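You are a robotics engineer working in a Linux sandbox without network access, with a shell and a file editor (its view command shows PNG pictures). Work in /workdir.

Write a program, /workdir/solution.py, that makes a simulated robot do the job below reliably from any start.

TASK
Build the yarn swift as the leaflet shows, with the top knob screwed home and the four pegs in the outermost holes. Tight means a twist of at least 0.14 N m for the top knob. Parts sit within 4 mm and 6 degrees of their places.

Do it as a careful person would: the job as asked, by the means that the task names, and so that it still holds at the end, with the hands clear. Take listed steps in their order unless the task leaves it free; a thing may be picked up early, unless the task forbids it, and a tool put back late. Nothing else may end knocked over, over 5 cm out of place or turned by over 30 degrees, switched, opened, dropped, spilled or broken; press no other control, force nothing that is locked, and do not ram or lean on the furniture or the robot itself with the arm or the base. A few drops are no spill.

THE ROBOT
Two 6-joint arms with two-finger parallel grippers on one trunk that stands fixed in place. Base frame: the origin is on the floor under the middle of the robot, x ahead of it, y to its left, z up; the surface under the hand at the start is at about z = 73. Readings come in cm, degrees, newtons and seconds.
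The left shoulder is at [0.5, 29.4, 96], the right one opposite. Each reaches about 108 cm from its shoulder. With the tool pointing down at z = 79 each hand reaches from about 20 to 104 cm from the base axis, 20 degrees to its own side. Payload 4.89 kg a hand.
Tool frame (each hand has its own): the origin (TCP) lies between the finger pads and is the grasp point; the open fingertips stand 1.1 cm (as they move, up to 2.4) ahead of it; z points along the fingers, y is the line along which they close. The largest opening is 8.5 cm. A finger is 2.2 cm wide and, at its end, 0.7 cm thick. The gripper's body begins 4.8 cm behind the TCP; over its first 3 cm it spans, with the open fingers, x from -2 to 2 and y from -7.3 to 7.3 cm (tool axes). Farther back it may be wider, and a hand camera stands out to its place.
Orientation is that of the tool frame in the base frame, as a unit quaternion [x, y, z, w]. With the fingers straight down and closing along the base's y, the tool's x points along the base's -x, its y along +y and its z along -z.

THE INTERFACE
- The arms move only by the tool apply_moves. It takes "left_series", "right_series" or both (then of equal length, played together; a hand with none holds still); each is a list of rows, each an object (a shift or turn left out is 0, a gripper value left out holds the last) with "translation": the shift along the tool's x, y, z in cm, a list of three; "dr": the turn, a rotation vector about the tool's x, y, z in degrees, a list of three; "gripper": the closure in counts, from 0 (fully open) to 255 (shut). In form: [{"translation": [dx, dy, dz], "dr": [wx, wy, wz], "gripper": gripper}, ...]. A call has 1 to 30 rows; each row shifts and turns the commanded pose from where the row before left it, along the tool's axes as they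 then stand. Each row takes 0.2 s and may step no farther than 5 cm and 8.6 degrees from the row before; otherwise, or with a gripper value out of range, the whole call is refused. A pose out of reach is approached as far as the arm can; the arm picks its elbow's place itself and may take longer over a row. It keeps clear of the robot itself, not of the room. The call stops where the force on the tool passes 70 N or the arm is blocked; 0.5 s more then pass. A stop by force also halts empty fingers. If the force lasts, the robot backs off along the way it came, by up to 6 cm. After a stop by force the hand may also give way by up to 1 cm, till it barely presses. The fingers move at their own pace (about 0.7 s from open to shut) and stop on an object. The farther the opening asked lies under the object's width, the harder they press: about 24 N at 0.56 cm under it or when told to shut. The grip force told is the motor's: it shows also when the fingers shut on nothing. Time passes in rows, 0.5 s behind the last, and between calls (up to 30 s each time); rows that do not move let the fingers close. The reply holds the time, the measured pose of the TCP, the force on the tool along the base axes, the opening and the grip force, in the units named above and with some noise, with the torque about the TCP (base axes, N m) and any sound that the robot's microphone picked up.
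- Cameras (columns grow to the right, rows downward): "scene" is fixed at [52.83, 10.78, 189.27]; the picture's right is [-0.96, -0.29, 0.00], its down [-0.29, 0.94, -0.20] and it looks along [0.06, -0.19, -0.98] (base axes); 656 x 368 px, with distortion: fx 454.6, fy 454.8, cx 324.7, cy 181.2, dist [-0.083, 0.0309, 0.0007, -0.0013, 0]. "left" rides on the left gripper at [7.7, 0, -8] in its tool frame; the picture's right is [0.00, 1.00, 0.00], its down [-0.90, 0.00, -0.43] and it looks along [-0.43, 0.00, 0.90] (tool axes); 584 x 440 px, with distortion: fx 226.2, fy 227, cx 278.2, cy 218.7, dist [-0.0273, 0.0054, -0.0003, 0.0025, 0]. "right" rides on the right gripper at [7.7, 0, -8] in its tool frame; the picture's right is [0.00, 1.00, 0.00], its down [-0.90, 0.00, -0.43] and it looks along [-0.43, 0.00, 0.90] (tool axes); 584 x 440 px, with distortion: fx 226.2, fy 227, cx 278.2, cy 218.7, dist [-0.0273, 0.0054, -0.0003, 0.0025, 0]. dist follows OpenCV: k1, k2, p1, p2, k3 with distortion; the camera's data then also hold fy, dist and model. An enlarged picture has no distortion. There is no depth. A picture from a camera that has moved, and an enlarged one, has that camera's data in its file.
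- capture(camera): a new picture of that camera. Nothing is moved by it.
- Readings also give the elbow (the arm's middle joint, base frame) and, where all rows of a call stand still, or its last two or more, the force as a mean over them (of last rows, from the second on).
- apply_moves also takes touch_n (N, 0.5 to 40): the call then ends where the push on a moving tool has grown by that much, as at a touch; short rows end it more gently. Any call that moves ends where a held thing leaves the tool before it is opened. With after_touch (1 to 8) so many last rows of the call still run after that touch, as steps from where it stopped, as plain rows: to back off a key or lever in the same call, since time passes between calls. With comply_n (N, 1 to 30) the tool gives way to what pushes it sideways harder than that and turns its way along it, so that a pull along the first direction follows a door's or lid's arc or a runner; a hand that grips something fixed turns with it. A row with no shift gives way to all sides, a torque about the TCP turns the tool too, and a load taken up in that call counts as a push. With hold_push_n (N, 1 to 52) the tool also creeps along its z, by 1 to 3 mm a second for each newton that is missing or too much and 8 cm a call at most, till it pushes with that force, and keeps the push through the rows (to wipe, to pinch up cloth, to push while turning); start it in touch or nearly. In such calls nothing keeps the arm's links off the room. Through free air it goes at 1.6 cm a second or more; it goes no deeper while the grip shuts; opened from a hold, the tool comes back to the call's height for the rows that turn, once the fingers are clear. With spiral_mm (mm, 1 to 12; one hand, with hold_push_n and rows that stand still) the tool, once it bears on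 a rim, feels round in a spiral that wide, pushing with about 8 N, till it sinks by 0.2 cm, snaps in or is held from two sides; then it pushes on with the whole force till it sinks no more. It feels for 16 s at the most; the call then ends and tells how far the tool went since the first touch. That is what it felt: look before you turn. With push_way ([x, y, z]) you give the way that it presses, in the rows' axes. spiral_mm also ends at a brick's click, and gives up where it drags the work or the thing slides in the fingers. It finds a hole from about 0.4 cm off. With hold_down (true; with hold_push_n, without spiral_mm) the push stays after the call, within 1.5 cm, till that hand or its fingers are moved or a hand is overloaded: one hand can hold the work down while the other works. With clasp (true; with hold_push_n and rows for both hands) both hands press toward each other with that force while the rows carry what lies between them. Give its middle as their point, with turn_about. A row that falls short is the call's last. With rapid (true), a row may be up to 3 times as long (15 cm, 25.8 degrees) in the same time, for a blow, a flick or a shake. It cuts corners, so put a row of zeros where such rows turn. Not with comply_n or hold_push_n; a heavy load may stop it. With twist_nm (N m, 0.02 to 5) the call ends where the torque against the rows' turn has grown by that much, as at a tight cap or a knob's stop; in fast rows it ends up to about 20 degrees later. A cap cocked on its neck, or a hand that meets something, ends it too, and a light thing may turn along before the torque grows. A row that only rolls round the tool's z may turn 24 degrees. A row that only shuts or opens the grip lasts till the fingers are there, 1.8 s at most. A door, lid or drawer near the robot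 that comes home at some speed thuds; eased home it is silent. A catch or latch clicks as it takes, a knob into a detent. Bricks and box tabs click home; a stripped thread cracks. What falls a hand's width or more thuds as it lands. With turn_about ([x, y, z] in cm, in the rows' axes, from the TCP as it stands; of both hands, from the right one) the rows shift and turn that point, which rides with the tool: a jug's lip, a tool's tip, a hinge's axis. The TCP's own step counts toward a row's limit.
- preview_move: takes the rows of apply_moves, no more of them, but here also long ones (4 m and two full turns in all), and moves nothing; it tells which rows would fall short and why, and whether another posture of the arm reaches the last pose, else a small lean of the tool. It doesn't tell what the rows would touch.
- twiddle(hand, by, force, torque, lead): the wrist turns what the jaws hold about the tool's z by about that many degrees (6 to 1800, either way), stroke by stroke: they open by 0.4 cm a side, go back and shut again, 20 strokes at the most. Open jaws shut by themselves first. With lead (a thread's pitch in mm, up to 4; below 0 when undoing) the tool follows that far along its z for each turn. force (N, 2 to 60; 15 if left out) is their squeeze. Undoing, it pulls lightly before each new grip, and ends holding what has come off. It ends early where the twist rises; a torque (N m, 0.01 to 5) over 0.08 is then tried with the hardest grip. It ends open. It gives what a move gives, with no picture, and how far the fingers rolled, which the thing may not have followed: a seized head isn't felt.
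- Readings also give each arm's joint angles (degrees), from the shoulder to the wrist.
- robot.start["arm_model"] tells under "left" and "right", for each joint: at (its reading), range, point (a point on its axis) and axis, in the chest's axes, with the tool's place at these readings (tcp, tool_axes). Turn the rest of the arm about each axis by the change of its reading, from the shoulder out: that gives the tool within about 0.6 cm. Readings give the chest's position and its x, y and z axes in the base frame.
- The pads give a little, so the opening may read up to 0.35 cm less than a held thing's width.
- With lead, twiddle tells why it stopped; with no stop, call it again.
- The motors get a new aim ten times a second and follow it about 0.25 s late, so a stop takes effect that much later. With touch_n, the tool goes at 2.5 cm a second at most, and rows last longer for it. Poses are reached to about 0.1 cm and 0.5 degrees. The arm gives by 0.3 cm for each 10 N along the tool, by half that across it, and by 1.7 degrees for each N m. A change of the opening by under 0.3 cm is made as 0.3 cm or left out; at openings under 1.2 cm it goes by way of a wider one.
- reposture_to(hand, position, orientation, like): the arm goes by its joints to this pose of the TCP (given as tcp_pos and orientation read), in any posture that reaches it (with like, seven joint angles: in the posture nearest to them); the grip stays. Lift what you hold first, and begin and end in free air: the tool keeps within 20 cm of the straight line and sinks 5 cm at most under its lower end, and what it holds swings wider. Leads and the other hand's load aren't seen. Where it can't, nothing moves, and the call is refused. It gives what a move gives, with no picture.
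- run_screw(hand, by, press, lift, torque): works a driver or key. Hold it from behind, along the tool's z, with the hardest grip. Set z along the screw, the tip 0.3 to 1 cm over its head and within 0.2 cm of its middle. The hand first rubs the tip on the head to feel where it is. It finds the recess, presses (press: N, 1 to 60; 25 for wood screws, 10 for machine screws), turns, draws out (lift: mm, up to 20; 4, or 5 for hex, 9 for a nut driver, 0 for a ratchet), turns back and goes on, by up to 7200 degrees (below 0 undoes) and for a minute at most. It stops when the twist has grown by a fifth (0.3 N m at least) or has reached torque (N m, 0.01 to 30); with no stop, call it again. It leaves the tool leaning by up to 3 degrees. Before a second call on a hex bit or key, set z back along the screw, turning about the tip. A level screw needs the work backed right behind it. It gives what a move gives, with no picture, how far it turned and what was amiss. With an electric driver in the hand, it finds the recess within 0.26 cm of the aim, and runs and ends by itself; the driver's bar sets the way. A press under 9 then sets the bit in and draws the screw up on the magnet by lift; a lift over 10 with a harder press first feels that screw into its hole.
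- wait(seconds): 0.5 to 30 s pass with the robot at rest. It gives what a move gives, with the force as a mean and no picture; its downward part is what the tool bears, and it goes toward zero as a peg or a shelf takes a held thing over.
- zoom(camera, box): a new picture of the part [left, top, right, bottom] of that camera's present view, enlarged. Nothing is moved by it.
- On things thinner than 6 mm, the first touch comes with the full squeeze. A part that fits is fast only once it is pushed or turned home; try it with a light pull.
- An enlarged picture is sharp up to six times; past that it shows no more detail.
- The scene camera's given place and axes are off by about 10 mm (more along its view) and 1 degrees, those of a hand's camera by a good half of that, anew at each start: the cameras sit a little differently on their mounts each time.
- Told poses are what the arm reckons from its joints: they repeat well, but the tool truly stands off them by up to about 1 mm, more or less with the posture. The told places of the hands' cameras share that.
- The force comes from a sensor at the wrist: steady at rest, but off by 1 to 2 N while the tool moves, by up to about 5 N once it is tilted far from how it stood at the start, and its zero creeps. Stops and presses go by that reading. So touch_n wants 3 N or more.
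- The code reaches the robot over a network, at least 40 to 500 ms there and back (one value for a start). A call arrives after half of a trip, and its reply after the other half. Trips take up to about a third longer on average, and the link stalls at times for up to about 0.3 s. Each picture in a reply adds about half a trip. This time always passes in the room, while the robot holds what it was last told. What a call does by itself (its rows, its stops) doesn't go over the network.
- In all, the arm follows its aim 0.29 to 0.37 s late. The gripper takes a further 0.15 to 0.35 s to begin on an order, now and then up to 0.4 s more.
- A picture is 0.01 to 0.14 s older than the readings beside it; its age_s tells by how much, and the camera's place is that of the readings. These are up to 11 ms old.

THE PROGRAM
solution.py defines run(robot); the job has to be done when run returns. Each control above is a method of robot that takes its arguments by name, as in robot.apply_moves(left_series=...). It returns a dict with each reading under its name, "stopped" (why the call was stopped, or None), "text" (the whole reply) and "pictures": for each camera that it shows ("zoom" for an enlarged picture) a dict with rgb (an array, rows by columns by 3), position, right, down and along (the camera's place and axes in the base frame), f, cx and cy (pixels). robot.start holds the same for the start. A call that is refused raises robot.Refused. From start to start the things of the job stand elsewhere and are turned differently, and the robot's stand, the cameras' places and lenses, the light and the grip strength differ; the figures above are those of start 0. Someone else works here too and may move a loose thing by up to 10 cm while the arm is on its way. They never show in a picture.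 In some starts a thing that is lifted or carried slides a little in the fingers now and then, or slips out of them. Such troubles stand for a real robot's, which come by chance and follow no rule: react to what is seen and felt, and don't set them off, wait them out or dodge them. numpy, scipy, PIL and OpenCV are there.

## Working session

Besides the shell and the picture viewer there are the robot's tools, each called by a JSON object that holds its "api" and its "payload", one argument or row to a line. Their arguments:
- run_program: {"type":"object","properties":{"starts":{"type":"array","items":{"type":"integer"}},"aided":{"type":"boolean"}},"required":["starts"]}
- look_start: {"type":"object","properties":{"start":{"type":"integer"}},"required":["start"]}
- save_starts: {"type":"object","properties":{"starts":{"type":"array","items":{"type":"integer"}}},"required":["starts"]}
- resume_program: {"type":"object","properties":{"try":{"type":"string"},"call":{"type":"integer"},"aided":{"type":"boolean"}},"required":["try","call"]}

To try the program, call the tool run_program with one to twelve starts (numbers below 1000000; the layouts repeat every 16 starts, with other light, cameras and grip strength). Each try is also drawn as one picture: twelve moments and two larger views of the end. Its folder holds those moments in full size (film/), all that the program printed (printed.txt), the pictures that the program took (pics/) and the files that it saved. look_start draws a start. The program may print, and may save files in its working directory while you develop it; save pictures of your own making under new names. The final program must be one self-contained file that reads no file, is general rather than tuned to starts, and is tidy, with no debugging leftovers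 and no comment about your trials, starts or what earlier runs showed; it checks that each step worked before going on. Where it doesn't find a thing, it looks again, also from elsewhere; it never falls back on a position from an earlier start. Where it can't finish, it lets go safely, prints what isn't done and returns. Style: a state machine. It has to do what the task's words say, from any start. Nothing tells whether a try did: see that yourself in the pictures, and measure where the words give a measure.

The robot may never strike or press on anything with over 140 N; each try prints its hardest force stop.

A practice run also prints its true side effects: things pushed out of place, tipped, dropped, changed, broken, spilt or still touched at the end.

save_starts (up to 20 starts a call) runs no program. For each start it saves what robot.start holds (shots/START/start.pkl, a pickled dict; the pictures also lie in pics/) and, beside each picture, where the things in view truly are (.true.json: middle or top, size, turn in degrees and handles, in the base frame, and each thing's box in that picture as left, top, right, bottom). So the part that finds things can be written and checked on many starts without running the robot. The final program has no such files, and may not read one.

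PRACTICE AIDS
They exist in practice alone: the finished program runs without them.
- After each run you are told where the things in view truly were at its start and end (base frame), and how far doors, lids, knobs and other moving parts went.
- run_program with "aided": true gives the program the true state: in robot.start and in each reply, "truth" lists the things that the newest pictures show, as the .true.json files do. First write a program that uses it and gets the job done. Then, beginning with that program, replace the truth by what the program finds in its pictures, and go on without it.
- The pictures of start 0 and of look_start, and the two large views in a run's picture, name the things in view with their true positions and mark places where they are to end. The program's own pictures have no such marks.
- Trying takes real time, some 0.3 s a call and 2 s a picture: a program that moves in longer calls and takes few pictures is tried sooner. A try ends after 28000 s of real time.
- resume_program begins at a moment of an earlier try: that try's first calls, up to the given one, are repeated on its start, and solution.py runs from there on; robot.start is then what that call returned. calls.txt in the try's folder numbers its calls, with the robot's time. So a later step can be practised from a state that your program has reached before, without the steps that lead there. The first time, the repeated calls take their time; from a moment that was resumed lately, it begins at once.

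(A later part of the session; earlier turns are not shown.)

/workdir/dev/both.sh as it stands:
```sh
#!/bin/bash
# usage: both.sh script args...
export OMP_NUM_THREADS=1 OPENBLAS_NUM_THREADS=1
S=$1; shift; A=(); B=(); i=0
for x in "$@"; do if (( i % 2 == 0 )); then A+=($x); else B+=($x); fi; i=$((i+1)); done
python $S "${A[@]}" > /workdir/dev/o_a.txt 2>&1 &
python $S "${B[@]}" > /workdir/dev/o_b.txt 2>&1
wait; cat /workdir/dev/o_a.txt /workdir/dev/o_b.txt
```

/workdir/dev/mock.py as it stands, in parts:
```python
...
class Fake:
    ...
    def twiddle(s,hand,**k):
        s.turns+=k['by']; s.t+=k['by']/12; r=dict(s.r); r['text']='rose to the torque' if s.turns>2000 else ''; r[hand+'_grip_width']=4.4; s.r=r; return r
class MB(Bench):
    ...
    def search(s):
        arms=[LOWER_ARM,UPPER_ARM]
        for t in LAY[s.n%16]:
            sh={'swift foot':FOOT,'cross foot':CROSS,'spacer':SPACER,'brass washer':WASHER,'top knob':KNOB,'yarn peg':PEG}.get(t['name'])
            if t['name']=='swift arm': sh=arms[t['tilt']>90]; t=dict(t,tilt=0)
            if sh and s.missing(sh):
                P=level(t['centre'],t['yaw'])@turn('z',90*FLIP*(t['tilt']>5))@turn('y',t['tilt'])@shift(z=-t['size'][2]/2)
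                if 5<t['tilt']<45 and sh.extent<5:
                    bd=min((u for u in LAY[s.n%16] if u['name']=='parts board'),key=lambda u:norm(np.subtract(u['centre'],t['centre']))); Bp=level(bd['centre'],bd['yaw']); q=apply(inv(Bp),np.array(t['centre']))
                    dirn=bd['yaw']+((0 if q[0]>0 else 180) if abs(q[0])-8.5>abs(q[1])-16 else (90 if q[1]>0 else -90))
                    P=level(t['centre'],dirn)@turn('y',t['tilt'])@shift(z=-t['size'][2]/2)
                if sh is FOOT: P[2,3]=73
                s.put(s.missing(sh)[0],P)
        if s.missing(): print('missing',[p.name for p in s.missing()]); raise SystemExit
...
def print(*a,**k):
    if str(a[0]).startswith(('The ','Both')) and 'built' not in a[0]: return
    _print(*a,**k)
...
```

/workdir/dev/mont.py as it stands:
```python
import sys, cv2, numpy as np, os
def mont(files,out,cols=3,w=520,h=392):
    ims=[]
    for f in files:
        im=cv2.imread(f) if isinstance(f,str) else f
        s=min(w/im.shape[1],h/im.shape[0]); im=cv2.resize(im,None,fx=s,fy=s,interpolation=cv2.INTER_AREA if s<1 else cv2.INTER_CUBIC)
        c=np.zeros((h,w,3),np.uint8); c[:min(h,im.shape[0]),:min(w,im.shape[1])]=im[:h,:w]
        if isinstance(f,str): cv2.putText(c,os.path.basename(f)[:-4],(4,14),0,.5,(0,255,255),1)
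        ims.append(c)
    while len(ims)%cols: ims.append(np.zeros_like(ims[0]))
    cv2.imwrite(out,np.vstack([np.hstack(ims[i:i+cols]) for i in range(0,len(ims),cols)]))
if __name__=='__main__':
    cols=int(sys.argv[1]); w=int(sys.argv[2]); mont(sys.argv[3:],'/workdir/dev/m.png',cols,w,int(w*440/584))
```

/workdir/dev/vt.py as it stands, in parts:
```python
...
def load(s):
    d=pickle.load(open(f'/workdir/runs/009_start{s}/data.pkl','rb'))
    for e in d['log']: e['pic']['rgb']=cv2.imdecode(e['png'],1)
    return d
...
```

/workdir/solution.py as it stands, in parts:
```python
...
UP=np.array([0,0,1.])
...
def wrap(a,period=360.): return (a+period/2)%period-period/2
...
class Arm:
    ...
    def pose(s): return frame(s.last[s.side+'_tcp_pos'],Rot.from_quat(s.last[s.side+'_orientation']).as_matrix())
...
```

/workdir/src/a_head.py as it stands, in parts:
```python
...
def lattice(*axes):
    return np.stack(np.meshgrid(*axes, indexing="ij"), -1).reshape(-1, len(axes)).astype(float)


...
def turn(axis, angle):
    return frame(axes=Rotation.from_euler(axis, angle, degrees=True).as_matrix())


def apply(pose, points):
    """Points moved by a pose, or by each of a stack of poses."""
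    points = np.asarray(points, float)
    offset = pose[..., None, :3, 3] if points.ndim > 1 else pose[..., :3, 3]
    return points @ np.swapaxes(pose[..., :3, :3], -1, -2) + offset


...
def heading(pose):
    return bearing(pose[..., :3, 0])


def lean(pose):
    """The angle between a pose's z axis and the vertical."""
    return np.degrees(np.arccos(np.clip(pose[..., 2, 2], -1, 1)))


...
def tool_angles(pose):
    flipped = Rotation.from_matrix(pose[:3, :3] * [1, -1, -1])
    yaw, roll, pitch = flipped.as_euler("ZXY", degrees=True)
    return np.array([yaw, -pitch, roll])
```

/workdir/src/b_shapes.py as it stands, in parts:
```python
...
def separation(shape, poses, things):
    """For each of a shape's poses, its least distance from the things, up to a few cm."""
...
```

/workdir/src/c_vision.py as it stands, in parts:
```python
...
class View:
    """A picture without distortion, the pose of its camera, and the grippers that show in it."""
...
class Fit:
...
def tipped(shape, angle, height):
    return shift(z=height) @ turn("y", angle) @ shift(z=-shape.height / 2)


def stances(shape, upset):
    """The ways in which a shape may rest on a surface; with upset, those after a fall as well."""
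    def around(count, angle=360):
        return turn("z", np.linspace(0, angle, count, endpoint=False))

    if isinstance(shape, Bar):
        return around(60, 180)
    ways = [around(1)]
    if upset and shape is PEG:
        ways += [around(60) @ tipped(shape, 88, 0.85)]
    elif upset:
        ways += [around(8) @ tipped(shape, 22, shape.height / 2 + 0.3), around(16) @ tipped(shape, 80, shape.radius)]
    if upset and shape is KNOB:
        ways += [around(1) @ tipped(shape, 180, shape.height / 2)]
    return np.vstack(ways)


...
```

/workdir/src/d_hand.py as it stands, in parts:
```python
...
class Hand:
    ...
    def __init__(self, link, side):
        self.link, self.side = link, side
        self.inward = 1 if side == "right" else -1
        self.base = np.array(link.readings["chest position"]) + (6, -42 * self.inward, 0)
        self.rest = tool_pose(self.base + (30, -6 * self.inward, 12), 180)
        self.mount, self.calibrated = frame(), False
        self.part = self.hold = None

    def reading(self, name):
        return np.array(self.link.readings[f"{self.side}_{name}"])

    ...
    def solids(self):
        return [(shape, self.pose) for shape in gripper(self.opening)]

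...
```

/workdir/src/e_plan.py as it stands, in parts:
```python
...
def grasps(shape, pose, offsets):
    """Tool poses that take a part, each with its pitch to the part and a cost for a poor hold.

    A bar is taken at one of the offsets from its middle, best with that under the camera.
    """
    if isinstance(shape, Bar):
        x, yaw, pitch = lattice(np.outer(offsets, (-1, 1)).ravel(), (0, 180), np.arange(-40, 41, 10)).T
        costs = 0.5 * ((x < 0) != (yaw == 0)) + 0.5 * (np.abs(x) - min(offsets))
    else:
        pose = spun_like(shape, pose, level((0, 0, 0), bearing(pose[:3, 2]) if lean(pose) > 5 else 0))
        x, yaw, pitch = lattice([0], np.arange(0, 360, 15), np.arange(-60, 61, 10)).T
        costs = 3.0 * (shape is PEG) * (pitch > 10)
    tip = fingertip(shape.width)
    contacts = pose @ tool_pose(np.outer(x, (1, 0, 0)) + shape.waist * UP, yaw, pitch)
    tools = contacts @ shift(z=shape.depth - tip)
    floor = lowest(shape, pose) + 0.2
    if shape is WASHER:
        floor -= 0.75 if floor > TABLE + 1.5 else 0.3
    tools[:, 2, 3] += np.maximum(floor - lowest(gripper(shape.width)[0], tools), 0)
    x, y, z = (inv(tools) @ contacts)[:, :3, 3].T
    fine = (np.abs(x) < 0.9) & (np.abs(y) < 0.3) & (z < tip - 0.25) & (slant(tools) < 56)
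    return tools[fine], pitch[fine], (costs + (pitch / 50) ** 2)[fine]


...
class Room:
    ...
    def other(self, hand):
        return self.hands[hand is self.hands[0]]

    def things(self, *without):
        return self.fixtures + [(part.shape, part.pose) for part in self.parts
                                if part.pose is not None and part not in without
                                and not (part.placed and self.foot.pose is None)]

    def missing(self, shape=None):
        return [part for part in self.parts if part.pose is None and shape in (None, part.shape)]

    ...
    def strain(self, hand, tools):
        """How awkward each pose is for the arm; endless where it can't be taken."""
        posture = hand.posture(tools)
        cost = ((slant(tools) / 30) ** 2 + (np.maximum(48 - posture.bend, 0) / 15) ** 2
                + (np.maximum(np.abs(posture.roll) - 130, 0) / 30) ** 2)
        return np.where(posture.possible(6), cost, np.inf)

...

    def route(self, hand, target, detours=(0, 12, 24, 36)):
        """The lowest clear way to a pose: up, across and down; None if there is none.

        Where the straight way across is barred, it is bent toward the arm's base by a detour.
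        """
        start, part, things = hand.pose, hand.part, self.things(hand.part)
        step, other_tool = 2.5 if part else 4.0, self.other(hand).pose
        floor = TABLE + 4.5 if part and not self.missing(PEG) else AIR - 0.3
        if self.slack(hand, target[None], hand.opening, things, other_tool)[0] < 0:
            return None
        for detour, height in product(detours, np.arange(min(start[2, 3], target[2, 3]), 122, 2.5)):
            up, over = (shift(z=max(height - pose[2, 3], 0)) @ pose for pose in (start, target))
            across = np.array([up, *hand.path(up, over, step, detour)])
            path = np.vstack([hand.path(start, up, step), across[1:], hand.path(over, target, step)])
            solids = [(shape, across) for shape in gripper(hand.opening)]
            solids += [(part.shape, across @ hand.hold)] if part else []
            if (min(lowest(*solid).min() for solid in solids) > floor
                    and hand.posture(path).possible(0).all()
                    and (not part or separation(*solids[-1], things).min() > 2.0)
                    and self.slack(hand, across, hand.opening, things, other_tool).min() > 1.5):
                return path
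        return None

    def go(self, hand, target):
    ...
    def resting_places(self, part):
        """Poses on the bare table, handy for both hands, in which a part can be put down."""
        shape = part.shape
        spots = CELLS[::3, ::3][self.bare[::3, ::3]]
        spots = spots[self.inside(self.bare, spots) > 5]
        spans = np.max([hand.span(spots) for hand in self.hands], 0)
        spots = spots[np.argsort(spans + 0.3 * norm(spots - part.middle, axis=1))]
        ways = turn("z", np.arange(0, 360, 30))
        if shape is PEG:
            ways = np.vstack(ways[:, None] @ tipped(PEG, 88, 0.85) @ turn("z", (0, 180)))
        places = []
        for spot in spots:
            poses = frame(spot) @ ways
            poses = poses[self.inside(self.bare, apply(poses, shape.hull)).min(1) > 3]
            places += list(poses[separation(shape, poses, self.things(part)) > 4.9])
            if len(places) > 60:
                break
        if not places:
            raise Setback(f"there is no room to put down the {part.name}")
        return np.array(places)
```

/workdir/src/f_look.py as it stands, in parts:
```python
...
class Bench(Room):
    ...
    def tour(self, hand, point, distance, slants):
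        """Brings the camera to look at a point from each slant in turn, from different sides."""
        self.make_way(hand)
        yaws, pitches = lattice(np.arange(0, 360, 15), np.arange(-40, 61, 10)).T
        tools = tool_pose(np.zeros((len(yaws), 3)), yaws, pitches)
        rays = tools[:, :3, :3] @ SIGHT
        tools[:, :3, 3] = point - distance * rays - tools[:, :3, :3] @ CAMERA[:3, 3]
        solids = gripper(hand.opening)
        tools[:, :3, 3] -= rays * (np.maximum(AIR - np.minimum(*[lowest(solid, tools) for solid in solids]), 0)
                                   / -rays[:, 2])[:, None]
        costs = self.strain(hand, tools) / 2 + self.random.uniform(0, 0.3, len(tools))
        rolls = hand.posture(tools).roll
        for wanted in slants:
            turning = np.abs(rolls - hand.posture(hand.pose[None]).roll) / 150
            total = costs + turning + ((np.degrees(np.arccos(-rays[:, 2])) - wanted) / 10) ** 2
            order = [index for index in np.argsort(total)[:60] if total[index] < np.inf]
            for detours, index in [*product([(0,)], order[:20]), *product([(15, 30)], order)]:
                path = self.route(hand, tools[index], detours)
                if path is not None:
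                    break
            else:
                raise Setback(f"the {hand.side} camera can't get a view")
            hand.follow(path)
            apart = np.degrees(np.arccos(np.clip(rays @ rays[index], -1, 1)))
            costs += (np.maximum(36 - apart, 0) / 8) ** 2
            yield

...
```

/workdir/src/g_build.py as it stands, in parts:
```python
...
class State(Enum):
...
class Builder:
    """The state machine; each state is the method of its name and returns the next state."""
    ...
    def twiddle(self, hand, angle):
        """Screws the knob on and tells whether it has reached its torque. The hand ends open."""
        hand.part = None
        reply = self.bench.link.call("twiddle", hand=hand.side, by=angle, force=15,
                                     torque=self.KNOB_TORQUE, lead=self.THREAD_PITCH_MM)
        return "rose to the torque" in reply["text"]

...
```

```bash
cd /workdir && dev/both.sh dev/mockdbg.py 5 8 13 | cut -c1-220
```

```text
== 5
  from [41.93 10.32 93.21] [-135.   -0.    0.] to [ 36.02 -48.01 107.99] [180.  -0.   0.] other [80.87  8.28 93.21] [165.  -0.  -0.]
  target [(('b', 'LEAFLET', 0), 4.5), (('b', 'WALL', 1), 4.5), (('b', 'COLLAR', 2), 4.5)]
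  z 92 [('between', 1.1), (('f', 'PEG', 12), 1.3), (('b', 'LEAFLET', 0), 4.5)] bend 93.0 125.0 roll 37.0
  z 100 [('between', -0.2), (('b', 'LEAFLET', 0), 4.5), (('b', 'WALL', 1), 4.5)] bend 87.0 123.0 roll 37.0
  z 110 [('between', 0.3), (('b', 'LEAFLET', 0), 4.5), (('b', 'WALL', 1), 4.5)] bend 76.0 118.0 roll 37.0
Setback in press: the right hand has no clear way.
Not done: peg in the lower arm, peg in the lower arm, peg in the upper arm, peg in the upper arm.
== 13
  from [ 36.01 -48.02 108.  ] [-180.   -0.    0.] to [26.11 47.48 92.72] [-45. -40.   0.] other [64.26 53.95 89.41] [-150.   -0.    0.]
  target [(('f', 'PEG', 16), 1.1), ('between', 2.3), (('b', 'PEG', 16), 2.8)]
  z 92 [('between', 0.7), (('f', 'PEG', 16), 1.1), (('b', 'PEG', 16), 2.8)] bend 48.0 131.0 roll 72.0
  z 100 [('between', -0.5), (('b', 'LEAFLET', 0), 4.5), (('b', 'WALL', 1), 4.5)] bend 42.0 128.0 roll 72.0
  z 110 [('between', -3.9), (('b', 'LEAFLET', 0), 4.5), (('b', 'WALL', 1), 4.5)] bend 26.0 122.0 roll 72.0
Setback in press: the right hand has no clear way.
Not done: peg in the upper arm, peg in the upper arm.
== 8
  from [ 35.12 -26.06  91.12] [ 60. -10.   0.] to [ 33.42 -29.05  90.21] [-163.48   -7.5    -9.85] other [ 36. -48. 108.] [180.  -0.   0.]
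  target [('between', 0.3), (('f', 'PEG', 10), 3.1), (('f', 'PEG', 9), 4.0)]
  z 92 [('between', 0.3), (('f', 'PEG', 10), 4.1), (('f', 'PEG', 9), 4.1)] bend 56.0 81.0 roll 78.0
  z 100 [('between', -1.2), (('b', 'LEAFLET', 0), 4.5), (('b', 'WALL', 1), 4.5)] bend 47.0 75.0 roll 78.0
  z 110 [('between', -4.6), (('b', 'LEAFLET', 0), 4.5), (('b', 'WALL', 1), 4.5)] bend 28.0 63.0 roll 78.0
Setback in pick: the left hand has no clear way.
Not done: spacer, washer, lower arm, upper arm, knob, peg in the lower arm, peg in the lower arm, peg in the upper arm, peg in the upper arm.
```

```bash
cd /workdir && python - <<'E'
p='src/e_plan.py'; s=open(p).read()
s=s.replace('''                    and (not part or separation(*solids[-1], things).min() > 2.0)
                    and self.slack(hand, across, hand.opening, things, other_tool).min() > 1.5):
                return path
        return None
''','''                    and (not part or separation(*solids[-1], things).min() > 2.0)):
                slack = self.slack(hand, across, hand.opening, things, other_tool).min()
                if slack > most:
                    best, most = path, slack
                if most > 1.5:
                    break
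        return best
''').replace('''        if self.slack(hand, target[None], hand.opening, things, other_tool)[0] < 0:
            return None
''','''        best, most = None, -0.2
        if self.slack(hand, target[None], hand.opening, things, other_tool)[0] < most:
            return None
''').replace("def route(self, hand, target, detours=(0, 12, 24, 36)):","def route(self, hand, target, detours=(0, 15, 30)):")
open(p,'w').write(s)
p='src/d_hand.py'; s=open(p).read()
s=s.replace("self.base + (30, -6 * self.inward, 12)","self.base + (28, -16 * self.inward, 12)")
open(p,'w').write(s)
p='src/f_look.py'; s=open(p).read()
s=s.replace('''            order = [index for index in np.argsort(total)[:60] if total[index] < np.inf]
            for detours, index in [*product([(0,)], order[:20]), *product([(15, 30)], order)]:
''','''            order = [index for index in np.argsort(total)[:60] if total[index] < np.inf]
            for detours, index in [*product([(0,)], order[:20]), *product([(15, 30)], order)]:
''').replace('''        costs = self.strain(hand, tools) / 2 + self.random.uniform(0, 0.3, len(tools))
''','''        slack = self.slack(hand, tools, hand.opening, self.things(hand.part), self.other(hand).pose)
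        costs = self.strain(hand, tools) / 2 + self.random.uniform(0, 0.3, len(tools))
        costs[slack < 2] = np.inf
''')
open(p,'w').write(s)
E
dev/both.sh dev/mock.py 0 1 2 3 4 5 6 8 12 13 14 15
```

```text
== 0
The yarn swift is built.
   site 3/10 fault 8.8->0.0; cro:L p0 s0; spa:L p-20 s19; was:L p-9 s9; low:L p9 s9; upp:L p20 s19; kno:R p0 s0; peg:R p0 s0; peg:L p0 s0; peg:L p-10 s9; peg:R p0 s0
   sim 1230s calls 337 pics 201 cpu 36s
== 2
The yarn swift is built.
   site 4/15 fault 8.6->0.0; cro:L p0 s0; spa:R p20 s20; was:L p-9 s9; low:L p0 s0; upp:L p10 s9; kno:R* p11 s12; kno:L p0 s0; peg:L p0 s0; peg:L p-10 s10; peg:L p0 s0; peg:L p0 s0
   sim 1257s calls 348 pics 206 cpu 32s
== 4
The yarn swift is built.
   site 2/5 fault 3.3->0.0; cro:L p0 s0; spa:L p-10 s9; was:L p-9 s9; low:L p0 s0; upp:L p10 s10; kno:R p0 s0; peg:R p0 s0; peg:L p0 s0; peg:L p0 s0; peg:R p0 s0
   sim 1170s calls 321 pics 198 cpu 34s
== 6
The yarn swift is built.
   site 9/20 fault 12.5->0.0; cro:L p0 s0; spa:R p20 s20; was:L p-9 s9; low:L p0 s0; upp:L p9 s10; kno:R* p-14 s20; kno:R p0 s0; peg:L p0 s0; peg:L p0 s0; peg:L p0 s0; peg:L p-10 s10
   sim 1256s calls 350 pics 206 cpu 35s
== 12
The yarn swift is built.
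   site 3/0 fault 2.1->0.0; cro:L p2 s2; spa:L p0 s0; was:L p-10 s9; low:L p0 s0; upp:L p-9 s9; kno:R p0 s0; peg:L p-10 s9; peg:L p0 s0; peg:L p0 s0; peg:R p0 s0
   sim 1199s calls 333 pics 201 cpu 30s
== 14
The yarn swift is built.
   site 0/0 fault 0.0->0.0; cro:R p5 s5; spa:R p15 s16; was:L p-9 s9; low:L p0 s0; upp:L p10 s10; kno:L p0 s0; peg:L p0 s0; peg:R p-20 s19; peg:R p0 s0; peg:L p0 s0
   sim 1133s calls 309 pics 195 cpu 26s
== 1
The yarn swift is built.
   site 6/0 fault 4.3->0.0; cro:R p0 s0; spa:R p-19 s20; was:R p-9 s9; low:L p0 s0; upp:L p0 s0; kno:R p0 s0; peg:L p0 s0; peg:R p0 s0; peg:R p0 s0; peg:R p-9 s9
   sim 1180s calls 322 pics 198 cpu 27s
== 3
The yarn swift is built.
   site 3/10 fault 4.9->0.0; cro:L p0 s0; spa:L p-10 s9; was:L p-10 s9; low:L p0 s0; upp:L p9 s9; kno:R p0 s0; peg:L p0 s0; peg:L p0 s0; peg:L p0 s0; peg:L p0 s0
   sim 1151s calls 318 pics 198 cpu 32s
== 5
The yarn swift is built.
   site 7/-20 fault 7.7->0.0; cro:L p0 s0; spa:L p-12 s13; was:L p-9 s9; low:L p0 s0; upp:L p0 s0; kno:R p0 s0; peg:L p0 s0; peg:L p0 s0; peg:L p0 s0; peg:L p0 s0
   sim 1209s calls 333 pics 201 cpu 29s
== 8
Setback in pick: no hand can take the knob.
Setback in pick: no hand can take the knob.
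Not done: knob, peg in the lower arm, peg in the lower arm, peg in the upper arm, peg in the upper arm.
   site 8/-10 fault 10.6->0.0; cro:L p0 s0; spa:L p9 s10; was:L p-9 s9; low:L p-10 s9; upp:L p-10 s9
   sim 355s calls 113 pics 80 cpu 22s
== 13
The yarn swift is built.
   site 4/-15 fault 8.5->0.0; cro:L p0 s0; spa:L p-18 s21; was:L p-10 s9; low:L p0 s0; upp:L p0 s0; kno:L p10 s21; peg:L p0 s0; peg:L p0 s0; peg:L p0 s0; peg:L p9 s9
   sim 1154s calls 318 pics 198 cpu 17s
== 15
The yarn swift is built.
   site 0/0 fault 0.0->0.0; cro:R p0 s0; spa:R p9 s9; was:L p-9 s9; low:L p19 s19; upp:L p0 s0; kno:R p0 s0; peg:R p0 s0; peg:L p0 s0; peg:R p0 s0; peg:R p0 s0
   sim 1152s calls 311 pics 195 cpu 32s
```

```bash
cd /workdir && sed -i "s/if 5<t\['tilt'\]<45 and sh.extent<5/if 5<t['tilt'] and sh.extent<5/" dev/mock.py && python - <<'E'
p='src/e_plan.py'; s=open(p).read()
s=s.replace("lattice([0], np.arange(0, 360, 15), np.arange(-60, 61, 10)).T","lattice([0], np.arange(0, 360, 15), np.arange(-140, 141, 10)).T")
s=s.replace('''        if shape is PEG:
            ways = np.vstack(ways[:, None] @ tipped(PEG, 88, 0.85) @ turn("z", (0, 180)))
''','''        if shape is PEG or (shape is KNOB and lean(part.pose) > 120):
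            ways = np.vstack(ways[:, None] @ lying(shape) @ turn("z", (0, 180)))
''')
open(p,'w').write(s)
p='src/c_vision.py'; s=open(p).read()
s=s.replace('''def stances(shape, upset):''','''def lying(shape):
    """The pose of a turned part on its side."""
    return tipped(shape, 88, 0.85) if shape is PEG else tipped(shape, 76 if shape is KNOB else 90, shape.radius)


def stances(shape, upset):''').replace("around(60) @ tipped(shape, 88, 0.85)","around(60) @ lying(shape)").replace("around(16) @ tipped(shape, 80, shape.radius)","around(16) @ lying(shape)")
open(p,'w').write(s)
E
dev/both.sh dev/mockdbg.py 8 | cut -c1-220
```

```text
== 8
  no grasp knob 86
    left [135. -14.   0.] [(('b', 'LEAFLET', 0), -0.9), (('b', 'PEG', 11), -0.6), (('f', 'LEAFLET', 0), 2.6)] strain [3.18] crowd inf
    right [-41.29  24.47  14.54] [(('b', 'LEAFLET', 0), 0.7), ('table', 1.0), (('b', 'PEG', 11), 1.0)] strain [1.38] crowd 0.5696491464881853
  no grasp knob 86
    left [135. -14.   0.] [(('b', 'LEAFLET', 0), -0.9), (('b', 'PEG', 11), -0.6), (('f', 'LEAFLET', 0), 2.6)] strain [3.18] crowd inf
    right [-41.29  24.47  14.54] [(('b', 'LEAFLET', 0), 0.7), ('table', 1.0), (('b', 'PEG', 11), 1.0)] strain [1.38] crowd 0.5696491464881853
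The yarn swift is built.
```

```bash
cd /workdir && df -h . | tail -1; du -sh runs/*; ls runs/009_start0 runs/010_start0; ls runs/010_start0/pics | head -5; head -5 runs/010_start0/calls.txt | cut -c1-200; grep -rh -i "rose to" runs/*/printed.txt | head -3 | cut -c1-600
```

```text
/dev/vda        252G  1.7G   80G   3% /
3.5M	runs/002_start0
960K	runs/003_start0
1.3M	runs/004_start0
1.4M	runs/005_start0
1.3M	runs/006_start0
1.3M	runs/007_start0
1.3M	runs/008_start0
11M	runs/009_start0
9.5M	runs/009_start1
11M	runs/009_start12
8.8M	runs/009_start13
13M	runs/009_start14
11M	runs/009_start15
8.4M	runs/009_start2
11M	runs/009_start3
12M	runs/009_start4
11M	runs/009_start5
12M	runs/009_start6
9.7M	runs/009_start8
19M	runs/010_start0
11M	runs/011_start0
runs/009_start0:
calls.txt
data.pkl
film.png
printed.txt
solution.py

runs/010_start0:
calls.txt
data.pkl
film
film.png
pics
printed.txt
solution.py
205_scene.json
205_scene.png
213_scene.json
213_scene.png
219_zoom.json
1 1.8 s apply_moves
2 4.6 s apply_moves
3 4.8 s capture
4 7.0 s apply_moves
5 8.4 s apply_moves
STOP twiddle the twist at the wrist rose to the torque asked for
['t: 376.8', 'fingers rolled: 671.0', 'strokes: 7', 'stopped: the twist at the wrist rose to the torque asked for']
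```

```bash
cd /workdir && sed -i 's/return "rose to the torque" in reply\["text"\]/return "rose to the torque" in (reply["stopped"] or "")/' src/g_build.py && sed -i "s/r\['text'\]='rose/r['stopped']='rose/" dev/mock.py && cat > dev/hook.py <<'E'


# ---- DEV HOOK
import pickle, time, traceback
TRACE=[]; TAP=[None]
def _pack(r):
    r=dict(r)
    if r.get('pictures'): r['pictures']={k:dict(p,rgb=cv2.imencode('.png',np.ascontiguousarray(p['rgb']))[1]) for k,p in r['pictures'].items()}
    return r
class Tap:
    def __init__(s,robot):
        s.robot=robot; s.start=robot.start; s.Refused=robot.Refused; s.log=[('start',{},_pack(robot.start))]; s.truth=robot.start.get('truth'); s.t=0
    def __getattr__(s,name):
        def call(**k):
            try: r=getattr(s.robot,name)(**k)
            except s.robot.Refused as e: s.log.append((name,k,{'refused':str(e)})); raise
            s.log.append((name,k,_pack(r))); s.t=r.get('t',s.t)
            if r.get('pictures'): s.truth=r.get('truth')
            if r.get('stopped') or 'touch_n' in k or name=='twiddle':
                h=k.get('hand') or ('left' if 'left_series' in k else 'right')
                T('   %s %s z%.2f F%s w%.2f %s'%(name[:5],h[0],r[h+'_tcp_pos'][2],r[h+'_contact_force'],r[h+'_grip_width'],(r['stopped'] or '')[:40]))
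            return r
        return call
def T(x): TRACE.append('%4d %5.0f %s'%(len(TAP[0].log)-1,TAP[0].t,x))
NAMES={FOOT:'swift foot',CROSS:'cross foot',SPACER:'spacer',WASHER:'brass washer',KNOB:'top knob',PEG:'yarn peg',LOWER_ARM:'swift arm',UPPER_ARM:'swift arm'}
def _v(a): return '['+' '.join('%.2f'%x for x in a)+']'
def _err(shape,pose):
    if pose is None: return 'None'
    c=apply(pose,UP*(3.8 if shape is FOOT else shape.height/2)); out='at %s y%.0f l%.1f'%(_v(c),heading(pose),lean(pose))
    ts=[t for t in TAP[0].truth or [] if t['name']==NAMES[shape]]
    if ts:
        t=min(ts,key=lambda t:norm(c-t['centre'])); out+=' E%s tl%d'%(_v(c-t['centre']),t['tilt'])
        if isinstance(shape,Bar): out+=' dy%.1f'%wrap(heading(pose)-t['yaw'],180)
    return out
def _wrap(cls,name,after):
    f=getattr(cls,name)
    def g(s,*a,**k):
        try: r=f(s,*a,**k)
        except Setback as e: T(' ! %s: %s'%(name,e)); raise
        x=after(s,r,*a,**k)
        if x: T(x)
        return r
    setattr(cls,name,g)
for _s in State:
    if _s is not State.DONE: _wrap(Builder,_s.value,lambda s,r,_s=_s:None if _s is State.CHOOSE else '%s %s -> %s'%(_s.name,s.part.name,r.name))
_wrap(Bench,'refit',lambda s,r,part,*a,**k:'  refit %s q%.2f %s'%(part.name[:6],r.quality,_err(part.shape,part.pose)))
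_wrap(Bench,'refit_hold',lambda s,r,hand,*a,**k:'  hold %s q%.2f %s in %s'%(hand.part.name[:6],r.quality,_err(hand.part.shape,hand.part.pose),_v(hand.hold[:3,3])))
_wrap(Bench,'identify',lambda s,r,hand,rough,*a:'  ident rough %s q%.2f %s; left %d'%(NAMES[rough.shape],rough.quality,_err(rough.shape,rough.pose),len(s.missing())))
_wrap(Bench,'calibrate',lambda s,r,hand:'  calib %s %s %s'%(hand.side,_v(hand.mount[:3,3]),_v(Rotation.from_matrix(hand.mount[:3,:3]).as_rotvec(degrees=True))))
_wrap(Bench,'take',lambda s,r,g,*a:'  took %s %s ang %s w%.2f'%(g.part.name[:6],g.hand.side,_v(tool_angles(g.hand.pose)),g.hand.reading('grip_width')))
_wrap(Builder,'offset',lambda s,r,hand,part:'  offset %s %s l%.1f y%.1f %s'%(part.name[:6],_v(r[:3,3]),lean(r),heading(r),_err(part.shape,part.pose)))
_wrap(Builder,'shift_both',lambda s,r,*a:'   both F %s z %s'%(_v([h.reading('contact_force')[2] for h in s.bench.hands]),_v([h.pose[2,3] for h in s.bench.hands])))
def run(robot):
    tap=TAP[0]=Tap(robot); t0=time.process_time(); B=TAP[1:]=[Builder(tap)]
    try: B[0].run()
    except Exception as e:
        if type(e).__name__!='EndOfLog': print(traceback.format_exc()[-700:]); T(traceback.format_exc())
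    finally:
        print('t %.0f calls %d cpu %.0f'%(tap.t,len(tap.log),time.process_time()-t0))
        if not hasattr(robot,'replay'):
            open('trace.txt','w').write('\n'.join(TRACE)+'\n'); pickle.dump(tap.log,open('log.pkl','wb'))
E
cat > dev/mk.sh <<'E'
#!/bin/bash
cd /workdir; cat src/[a-g]_*.py > dev/final.py
if [ "$1" = final ]; then cp dev/final.py solution.py; else cat dev/final.py dev/hook.py > solution.py; fi
python -c "import solution" && rm -rf __pycache__
E
chmod +x dev/mk.sh; dev/mk.sh; tail -c 200 src/f_look.py | od -c | tail -3
```

```text
0000260                   h   a   n   d   .   t   r   a   c   k   _   p
0000300   a   r   t   (   )  \n  \n  \n
0000310
```

{"api": "run_program", "payload": {
  "starts": [0,4,13],
  "aided": true
}}

```text
start 0: the program ran to its end; ended at 1345 s after 702 calls; force stops 0; side effects: none; picture: runs/013_start0/film.png
truly, at the start (base frame, cm): swift foot middle [74.1, -0.8, 76.8], turned -100.0 degrees; cross foot middle [45.8, -23.4, 74.9], turned -43.0 degrees; spacer middle [43.7, -30.2, 74.9], turned 37.0 degrees; brass washer middle [40.7, -25.9, 74.9], turned -133.0 degrees; swift arm middle [94.2, 11.3, 75.5], turned -48.0 degrees; swift arm middle [99.2, 15.7, 75.5], turned -48.0 degrees; yarn peg middle [29.3, -22.8, 79.7], turned -133.0 degrees; yarn peg middle [33.7, -26.9, 79.7], turned -133.0 degrees; yarn peg middle [38.1, -31.0, 79.7], turned -133.0 degrees; yarn peg middle [42.5, -35.1, 79.7], turned -133.0 degrees; top knob middle [51.2, -40.5, 75.2], turned 48.0 degrees; parts board middle [41.8, -27.6, 74.3], turned -133.0 degrees
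truly, at the end (base frame, cm): swift foot middle [72.1, 0.8, 76.8], turned -109.0 degrees; cross foot middle [72.1, 0.8, 74.1], turned -20.0 degrees; spacer middle [72.1, 0.9, 76.3], turned 33.0 degrees; brass washer middle [72.1, 0.9, 77.6], turned 135.0 degrees; swift arm middle [72.1, 0.9, 78.7], turned -65.0 degrees; swift arm middle [72.1, 0.8, 78.7], turned 25.0 degrees; yarn peg middle [64.2, 17.9, 84.8], turned -139.0 degrees; yarn peg middle [33.7, -26.9, 79.7], turned -133.0 degrees; yarn peg middle [86.9, -5.5, 73.9], turned 99.0 degrees; yarn peg middle [42.5, -35.0, 79.7], turned -133.0 degrees; top knob middle [72.1, 0.8, 81.1], turned 49.0 degrees
The foot stands ready.
The cross foot is on.
The spacer is on.
The washer is on.
The lower arm is on.
The upper arm is on.
The knob is on.
The knob is tight.
Setback in place: the peg in the lower arm did not go home.
Setback in place: the peg in the lower arm did not go home.
The peg in the lower arm is on.
Setback in place: the peg in the lower arm did not go home.
Setback in place: the peg in the lower arm did not go home.
Setback in place: the lower arm is not where it was.
Setback in set_aside: the peg in the lower arm can't be put down as it is held.
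Setback in set_aside: the peg in the lower arm can't be put down as it is held.
Setback in set_aside: the peg in the lower arm can't be put down as it is held.
Setback in set_aside: the peg in the lower arm can't be put down as it is held.
Setback in set_aside: the peg in the lower arm can't be put down as it is held.
Not done: foot, peg in the lower arm, peg in the lower arm, peg in the upper arm, peg in the upper arm.
t 1345 calls 703 cpu 71

start 4: the program ran to its end; ended at 1432 s after 728 calls; force stops 0; side effects: none; picture: runs/013_start4/film.png
truly, at the start (base frame, cm): swift foot middle [61.9, -4.8, 76.8], turned 47.0 degrees; cross foot middle [48.3, -14.6, 74.9], turned -45.0 degrees; spacer middle [36.3, -11.1, 74.9], turned -135.0 degrees; brass washer middle [43.1, -17.0, 74.9], turned -135.0 degrees; swift arm middle [94.5, 24.2, 75.5], turned -38.0 degrees; swift arm middle [98.6, 29.4, 75.5], turned -38.0 degrees; yarn peg middle [31.8, -13.4, 79.7], turned -135.0 degrees; yarn peg middle [36.1, -17.7, 79.7], turned -135.0 degrees; yarn peg middle [40.3, -21.9, 79.7], turned -135.0 degrees; yarn peg middle [44.5, -26.2, 79.7], turned -135.0 degrees; top knob middle [50.5, -34.6, 75.2], turned 170.0 degrees; leaflet middle [86.4, -24.3, 86.3], turned -139.0 degrees; parts board middle [44.2, -18.7, 74.3], turned -135.0 degrees
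truly, at the end (base frame, cm): swift foot middle [62.1, -2.8, 76.8], turned 33.0 degrees; cross foot middle [62.1, -2.8, 74.1], turned -57.0 degrees; spacer middle [62.0, -2.8, 76.3], turned -140.0 degrees; brass washer middle [62.1, -2.8, 77.6], turned -142.0 degrees; swift arm middle [62.1, -2.8, 78.7], turned -173.0 degrees; swift arm middle [62.1, -2.8, 78.7], turned 98.0 degrees; yarn peg middle [71.2, 24.3, 73.9], turned 113.0 degrees; yarn peg middle [36.0, -17.7, 79.7], turned -135.0 degrees; yarn peg middle [40.3, -21.9, 79.7], turned -135.0 degrees; yarn peg middle [44.5, -26.2, 79.7], turned -135.0 degrees; top knob middle [62.1, -2.8, 81.1], turned 163.0 degrees
The foot stands ready.
Setback in place: the cross foot slipped out of the fingers.
The cross foot is on.
The spacer is on.
Setback in place: the washer did not go home.
Setback in place: the washer did not go home.
The washer is on.
The lower arm is on.
The upper arm is on.
The knob is on.
The knob is tight.
Setback in place: the lower arm is not where it was.
Setback in search: the foot was not found.
Setback in search: the foot was not found.
Setback in set_aside: the peg in the lower arm can't be put down as it is held.
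Setback in set_aside: the peg in the lower arm can't be put down as it is held.
Setback in set_aside: the peg in the lower arm can't be put down as it is held.
Setback in set_aside: the peg in the lower arm can't be put down as it is held.
Setback in set_aside: the peg in the lower arm can't be put down as it is held.
Setback in set_aside: the peg in the lower arm can't be put down as it is held.
Not done: foot, peg in the lower arm, peg in the lower arm, peg in the upper arm, peg in the upper arm.
t 1432 calls 729 cpu 144

start 13: the program ran to its end; ended at 2608 s after 1191 calls; force stops 0; side effects: none; picture: runs/013_start13/film.png
truly, at the start (base frame, cm): swift foot middle [49.0, 50.9, 76.8], turned -141.0 degrees; cross foot middle [45.5, 15.1, 74.9], turned -5.0 degrees; spacer middle [28.1, 10.5, 74.6], turned 83.0 degrees; brass washer middle [43.1, 10.0, 74.9], turned -95.0 degrees; swift arm middle [52.4, 74.5, 75.5], turned 5.0 degrees; swift arm middle [51.9, 81.1, 75.5], turned 5.0 degrees; yarn peg middle [32.1, 5.4, 79.7], turned -95.0 degrees; yarn peg middle [38.1, 4.9, 79.7], turned -95.0 degrees; yarn peg middle [44.1, 4.3, 79.7], turned -95.0 degrees; yarn peg middle [50.1, 3.8, 79.7], turned -95.0 degrees; top knob middle [60.8, -1.3, 74.9], turned 171.0 degrees; parts board middle [45.0, 9.3, 74.3], turned -95.0 degrees; parts board middle [52.2, 77.8, 73.8], turned -85.0 degrees; leaflet middle [79.7, 33.4, 86.3], turned -101.0 degrees
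truly, at the end (base frame, cm): swift foot middle [45.0, 50.8, 76.8], turned -143.0 degrees; cross foot middle [45.0, 50.8, 74.1], turned -52.0 degrees; spacer middle [45.0, 50.8, 76.3], turned 66.0 degrees; brass washer middle [45.0, 50.8, 77.6], turned -103.0 degrees; swift arm middle [45.0, 50.9, 78.7], turned 88.0 degrees; swift arm middle [45.0, 50.9, 78.7], turned -2.0 degrees; yarn peg middle [32.1, 5.4, 79.7], turned -95.0 degrees; yarn peg middle [38.0, 4.8, 79.7], turned -95.0 degrees; yarn peg middle [44.0, 4.3, 79.7], turned -95.0 degrees; yarn peg middle [50.0, 3.8, 79.7], turned -95.0 degrees; top knob middle [45.0, 50.8, 81.1], turned 164.0 degrees; parts board middle [52.2, 77.8, 73.8], turned -85.0 degrees
The foot stands ready.
The cross foot is on.
The spacer is on.
The washer is on.
The lower arm is on.
The upper arm is on.
The knob is on.
Setback in tighten: the foot is not where it was.
Setback in search: the foot was not found.
Setback in search: the foot was not found.
Setback in search: the foot was not found.
Setback in search: the foot was not found.
Setback in search: the foot was not found.
Setback in search: the foot was not found.
Setback in search: the foot was not found.
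Setback in search: the foot was not found.
Not done: foot, knob, peg in the lower arm, peg in the lower arm, peg in the upper arm, peg in the upper arm.
t 2608 calls 1192 cpu 424
```

```bash
cd /workdir && ls -la runs/013_start0; cut -c1-150 runs/013_start0/trace.txt | head -230
```

```text
total 1448
drwxr-xr-x  4 agent agent    4096 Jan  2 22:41 .
drwxr-xr-x 26 agent agent    4096 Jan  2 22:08 ..
-rw-r--r--  1 agent agent   15098 Jan  1  1970 calls.txt
drwxr-xr-x  2 agent agent    4096 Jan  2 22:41 film
-rw-r--r--  1 agent agent 1342686 Jan  1  1970 film.png
drwxr-xr-x  2 agent agent   20480 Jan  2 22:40 pics
-rw-r--r--  1 agent agent    1011 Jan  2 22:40 printed.txt
-rw-r--r--  1 agent agent   85600 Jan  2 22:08 solution.pycut: runs/013_start0/trace.txt: No such file or directory
```

```bash
cd /workdir; ls runs/013_start4 runs/013_start13; ls runs/013_start0/pics | wc -l; du -sh runs/013*; ls runs/013_start0/pics | head -8; cat runs/013_start0/pics/$(ls runs/013_start0/pics | head -1) | head -c 600; sed -n '100,110p' runs/013_start0/calls.txt; find / -name "trace.txt" -o -name log.pkl 2>/dev/null | head
```

```text
runs/013_start13:
calls.txt
film
film.png
pics
printed.txt
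solution.py

runs/013_start4:
calls.txt
film
film.png
pics
printed.txt
solution.py
520
90M	runs/013_start0
164M	runs/013_start13
102M	runs/013_start4
000_left.json
000_left.png
000_right.json
000_right.png
000_scene.json
000_scene.png
001_zoom.json
001_zoom.png
{"position": [47.95, 5.69, 112.94], "right": [-0.0004, 1.0, 0.0], "down": [0.9022, 0.0003, 0.4312], "along": [0.4312, 0.0002, -0.9022], "f": 226.2, "cx": 278.2, "cy": 218.7, "fy": 227.0, "dist": [-0.0273, 0.0054, -0.0003, 0.0025, 0], "model": "radial", "age_s": 0.038}100 227.4 s apply_moves
101 228.8 s apply_moves
102 230.3 s apply_moves
103 231.8 s apply_moves
104 233.2 s apply_moves
105 233.4 s zoom
106 235.1 s apply_moves
107 236.6 s apply_moves
108 238.0 s apply_moves
109 239.5 s apply_moves
110 241.8 s apply_moves
```

```bash
cd /workdir && cat > solution.py <<'E'
import os
def run(robot):
    open('a_trace.txt','w').write('x')
    for k,mb in enumerate((1,8,15,24,40)):
        open(f'f{k}_{mb}.pkl','wb').write(os.urandom(mb<<20))
    open('z_trace.txt','w').write('x')
E
```

```text
(no output)
```

{"api": "run_program", "payload": {
  "starts": [0],
  "aided": true
}}

```text
start 0: the program ran to its end; ended at 0 s after 0 calls; force stops 0; side effects: none; picture: runs/014_start0/film.png
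truly, at the start (base frame, cm): swift foot middle [74.1, -0.8, 76.8], turned -100.0 degrees; cross foot middle [45.8, -23.4, 74.9], turned -43.0 degrees; spacer middle [43.7, -30.2, 74.9], turned 37.0 degrees; brass washer middle [40.7, -25.9, 74.9], turned -133.0 degrees; swift arm middle [94.2, 11.3, 75.5], turned -48.0 degrees; swift arm middle [99.2, 15.7, 75.5], turned -48.0 degrees; yarn peg middle [29.3, -22.8, 79.7], turned -133.0 degrees; yarn peg middle [33.7, -26.9, 79.7], turned -133.0 degrees; yarn peg middle [38.1, -31.0, 79.7], turned -133.0 degrees; yarn peg middle [42.5, -35.1, 79.7], turned -133.0 degrees; top knob middle [51.2, -40.5, 75.2], turned 48.0 degrees; parts board middle [41.8, -27.6, 74.3], turned -133.0 degrees
truly, at the end (base frame, cm): swift foot middle [74.1, -0.8, 76.8], turned -100.0 degrees; cross foot middle [45.8, -23.4, 74.9], turned -43.0 degrees; spacer middle [43.7, -30.2, 74.9], turned 37.0 degrees; brass washer middle [40.7, -25.9, 74.9], turned -133.0 degrees; swift arm middle [94.2, 11.3, 75.5], turned -48.0 degrees; swift arm middle [99.2, 15.7, 75.5], turned -48.0 degrees; yarn peg middle [29.3, -22.8, 79.7], turned -133.0 degrees; yarn peg middle [33.7, -26.9, 79.7], turned -133.0 degrees; yarn peg middle [38.1, -31.0, 79.7], turned -133.0 degrees; yarn peg middle [42.5, -35.1, 79.7], turned -133.0 degrees; top knob middle [51.2, -40.5, 75.2], turned 48.0 degrees; parts board middle [41.8, -27.6, 74.3], turned -133.0 degrees
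```

```bash
cd /workdir && ls -la runs/01[4-9]*; dev/mk.sh
```

```text
total 90916
drwxr-xr-x  4 agent agent     4096 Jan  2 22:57 .
drwxr-xr-x 27 agent agent     4096 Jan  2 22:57 ..
-rw-r--r--  1 agent agent        1 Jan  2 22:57 a_trace.txt
-rw-r--r--  1 agent agent  1048576 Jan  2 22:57 f0_1.pkl
-rw-r--r--  1 agent agent  8388608 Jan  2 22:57 f1_8.pkl
-rw-r--r--  1 agent agent 15728640 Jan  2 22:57 f2_15.pkl
-rw-r--r--  1 agent agent 25165824 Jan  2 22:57 f3_24.pkl
-rw-r--r--  1 agent agent 41943040 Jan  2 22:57 f4_40.pkl
drwxr-xr-x  2 agent agent     4096 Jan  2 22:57 film
-rw-r--r--  1 agent agent   792388 Jan  1  1970 film.png
drwxr-xr-x  2 agent agent     4096 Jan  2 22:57 pics
-rw-r--r--  1 agent agent        0 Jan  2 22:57 printed.txt
-rw-r--r--  1 agent agent      209 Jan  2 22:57 solution.py
-rw-r--r--  1 agent agent        1 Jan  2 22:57 z_trace.txt
```

```bash
cd /workdir && rm runs/014_start0/f*.pkl; python - <<'E'
p='dev/hook.py'; s=open(p).read()
s=s.replace("if not hasattr(robot,'replay'):","if type(robot).__name__!='Replay':")
s=s.replace("pickle.dump(tap.log,open('log.pkl','wb'))","pickle.dump(SNAPS,open('snaps.pkl','wb'))\n            for i in range(0,len(tap.log),250): pickle.dump(tap.log[i:i+250],open('log%02d.pkl'%(i//250),'wb'))")
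s=s.replace("def run(robot):\n","""SNAPS={}; RESUME=None
SHAPES=dict(LEAFLET=LEAFLET,WALL=WALL,COLLAR=COLLAR)
def snap(B):
    b=B.bench; ix=lambda p:None if p is None else b.parts.index(p)
    return dict(parts=[{k:v for k,v in vars(p).items() if k not in('shape','base','seat','entry','name')} for p in b.parts],
      hands=[(h.mount,h.calibrated,ix(h.part),h.hold) for h in b.hands],fixtures=[([k for k,v in SHAPES.items() if v is sh][0],P) for sh,P in b.fixtures],
      table=b.table,bare=b.bare,hand=B.hand and b.hands.index(B.hand),readings={k:v for k,v in b.link.readings.items() if k not in('pictures','text','truth','arm_model')},
      lens={k:(dict(p,rgb=None),p['rgb'].shape) for k,p in b.link.robot.start['pictures'].items()})
def restore(B,S):
    b=B.bench
    for p,d in zip(b.parts,S['parts']): vars(p).update(d)
    for h,(m,c,i,hold) in zip(b.hands,S['hands']): h.mount,h.calibrated,h.part,h.hold=m,c,None if i is None else b.parts[i],hold
    b.fixtures=[(SHAPES[k],P) for k,P in S['fixtures']]; b.table,b.bare=S['table'],S['bare']; B.hand=None if S['hand'] is None else b.hands[S['hand']]
    B.survey=lambda: State.CHOOSE
_choose=Builder.choose
def _snapping(s):
    SNAPS[len(TAP[0].log)-1]=pickle.dumps(snap(s)); return _choose(s)
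Builder.choose=_snapping
def run(robot):
""").replace("B=TAP[1:]=[Builder(tap)]\n","""S=RESUME and pickle.loads(RESUME)
    if S: tap.start=dict(S['readings'],pictures={k:dict(p,rgb=np.zeros(sh,np.uint8)) for k,(p,sh) in S['lens'].items()}); tap.log[0]=('resume',S,_pack(tap.start))
    B=TAP[1:]=[Builder(tap)]; B[0].PATIENCE=globals().get('PAT',B[0].PATIENCE)
    if S: restore(B[0],S)
""")
open(p,'w').write(s)
E
cat > dev/mkres.py <<'E'
import sys,pickle,zlib,base64,subprocess
run=sys.argv[1]; S=pickle.load(open(f'/workdir/runs/{run}/snaps.pkl','rb')); call=max(k for k in S if k<=int(sys.argv[2])); print('call',call)
subprocess.run('/workdir/dev/mk.sh')
open('/workdir/solution.py','a').write('\nimport zlib,base64\nRESUME=zlib.decompress(base64.b64decode(%r))\n'%base64.b64encode(zlib.compress(S[call]))+'\n'.join(sys.argv[3:])+'\n')
E
cat > dev/replay.py <<'E'
import sys,glob,pickle,os
exec(open('/workdir/dev/vt.py').read())
for f in sorted(glob.glob('/workdir/src/[d-g]_*.py'))+['/workdir/dev/hook.py']: exec(compile(open(f).read(),f,'exec'))
class EndOfLog(Exception): pass
def unpack(r):
    r=dict(r)
    if r.get('pictures'): r['pictures']={k:dict(p,rgb=cv2.imdecode(p['rgb'],1)) for k,p in r['pictures'].items()}
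    return r
def loadlog(run): return sum((pickle.load(open(f,'rb')) for f in sorted(glob.glob(f'/workdir/runs/{run}/log*.pkl'))),[])
class Replay:
    class Refused(Exception): pass
    def __init__(s,run,first=0,last=None):
        global RESUME
        s.log=loadlog(run)[:last and last+1]; s.i=0; s.start=unpack(s.log[0][2]); RESUME=pickle.dumps(s.log[0][1]) if s.log[0][0]=='resume' else None
        if first:
            S=pickle.load(open(f'/workdir/runs/{run}/snaps.pkl','rb')); s.i=max(k for k in S if k<=first); RESUME=S[s.i]
    def __getattr__(s,name):
        def call(**k):
            s.i+=1
            while s.i<len(s.log) and s.log[s.i][0]!=name: s.i+=1
            if s.i>=len(s.log): raise EndOfLog()
            return unpack(s.log[s.i][2])
        return call
def picture(log,i): return list(unpack(log[i][2])['pictures'].values())[0]
def pview(p,mount=np.eye(4),blockers=()):
    v=View(p,mount,blockers); v.rgb=p['rgb']; return v
E
ls runs/013_start0/pics/*.png | tail -62 | head -36 | xargs python dev/mont.py 6 270
```

```text
(no output)
```

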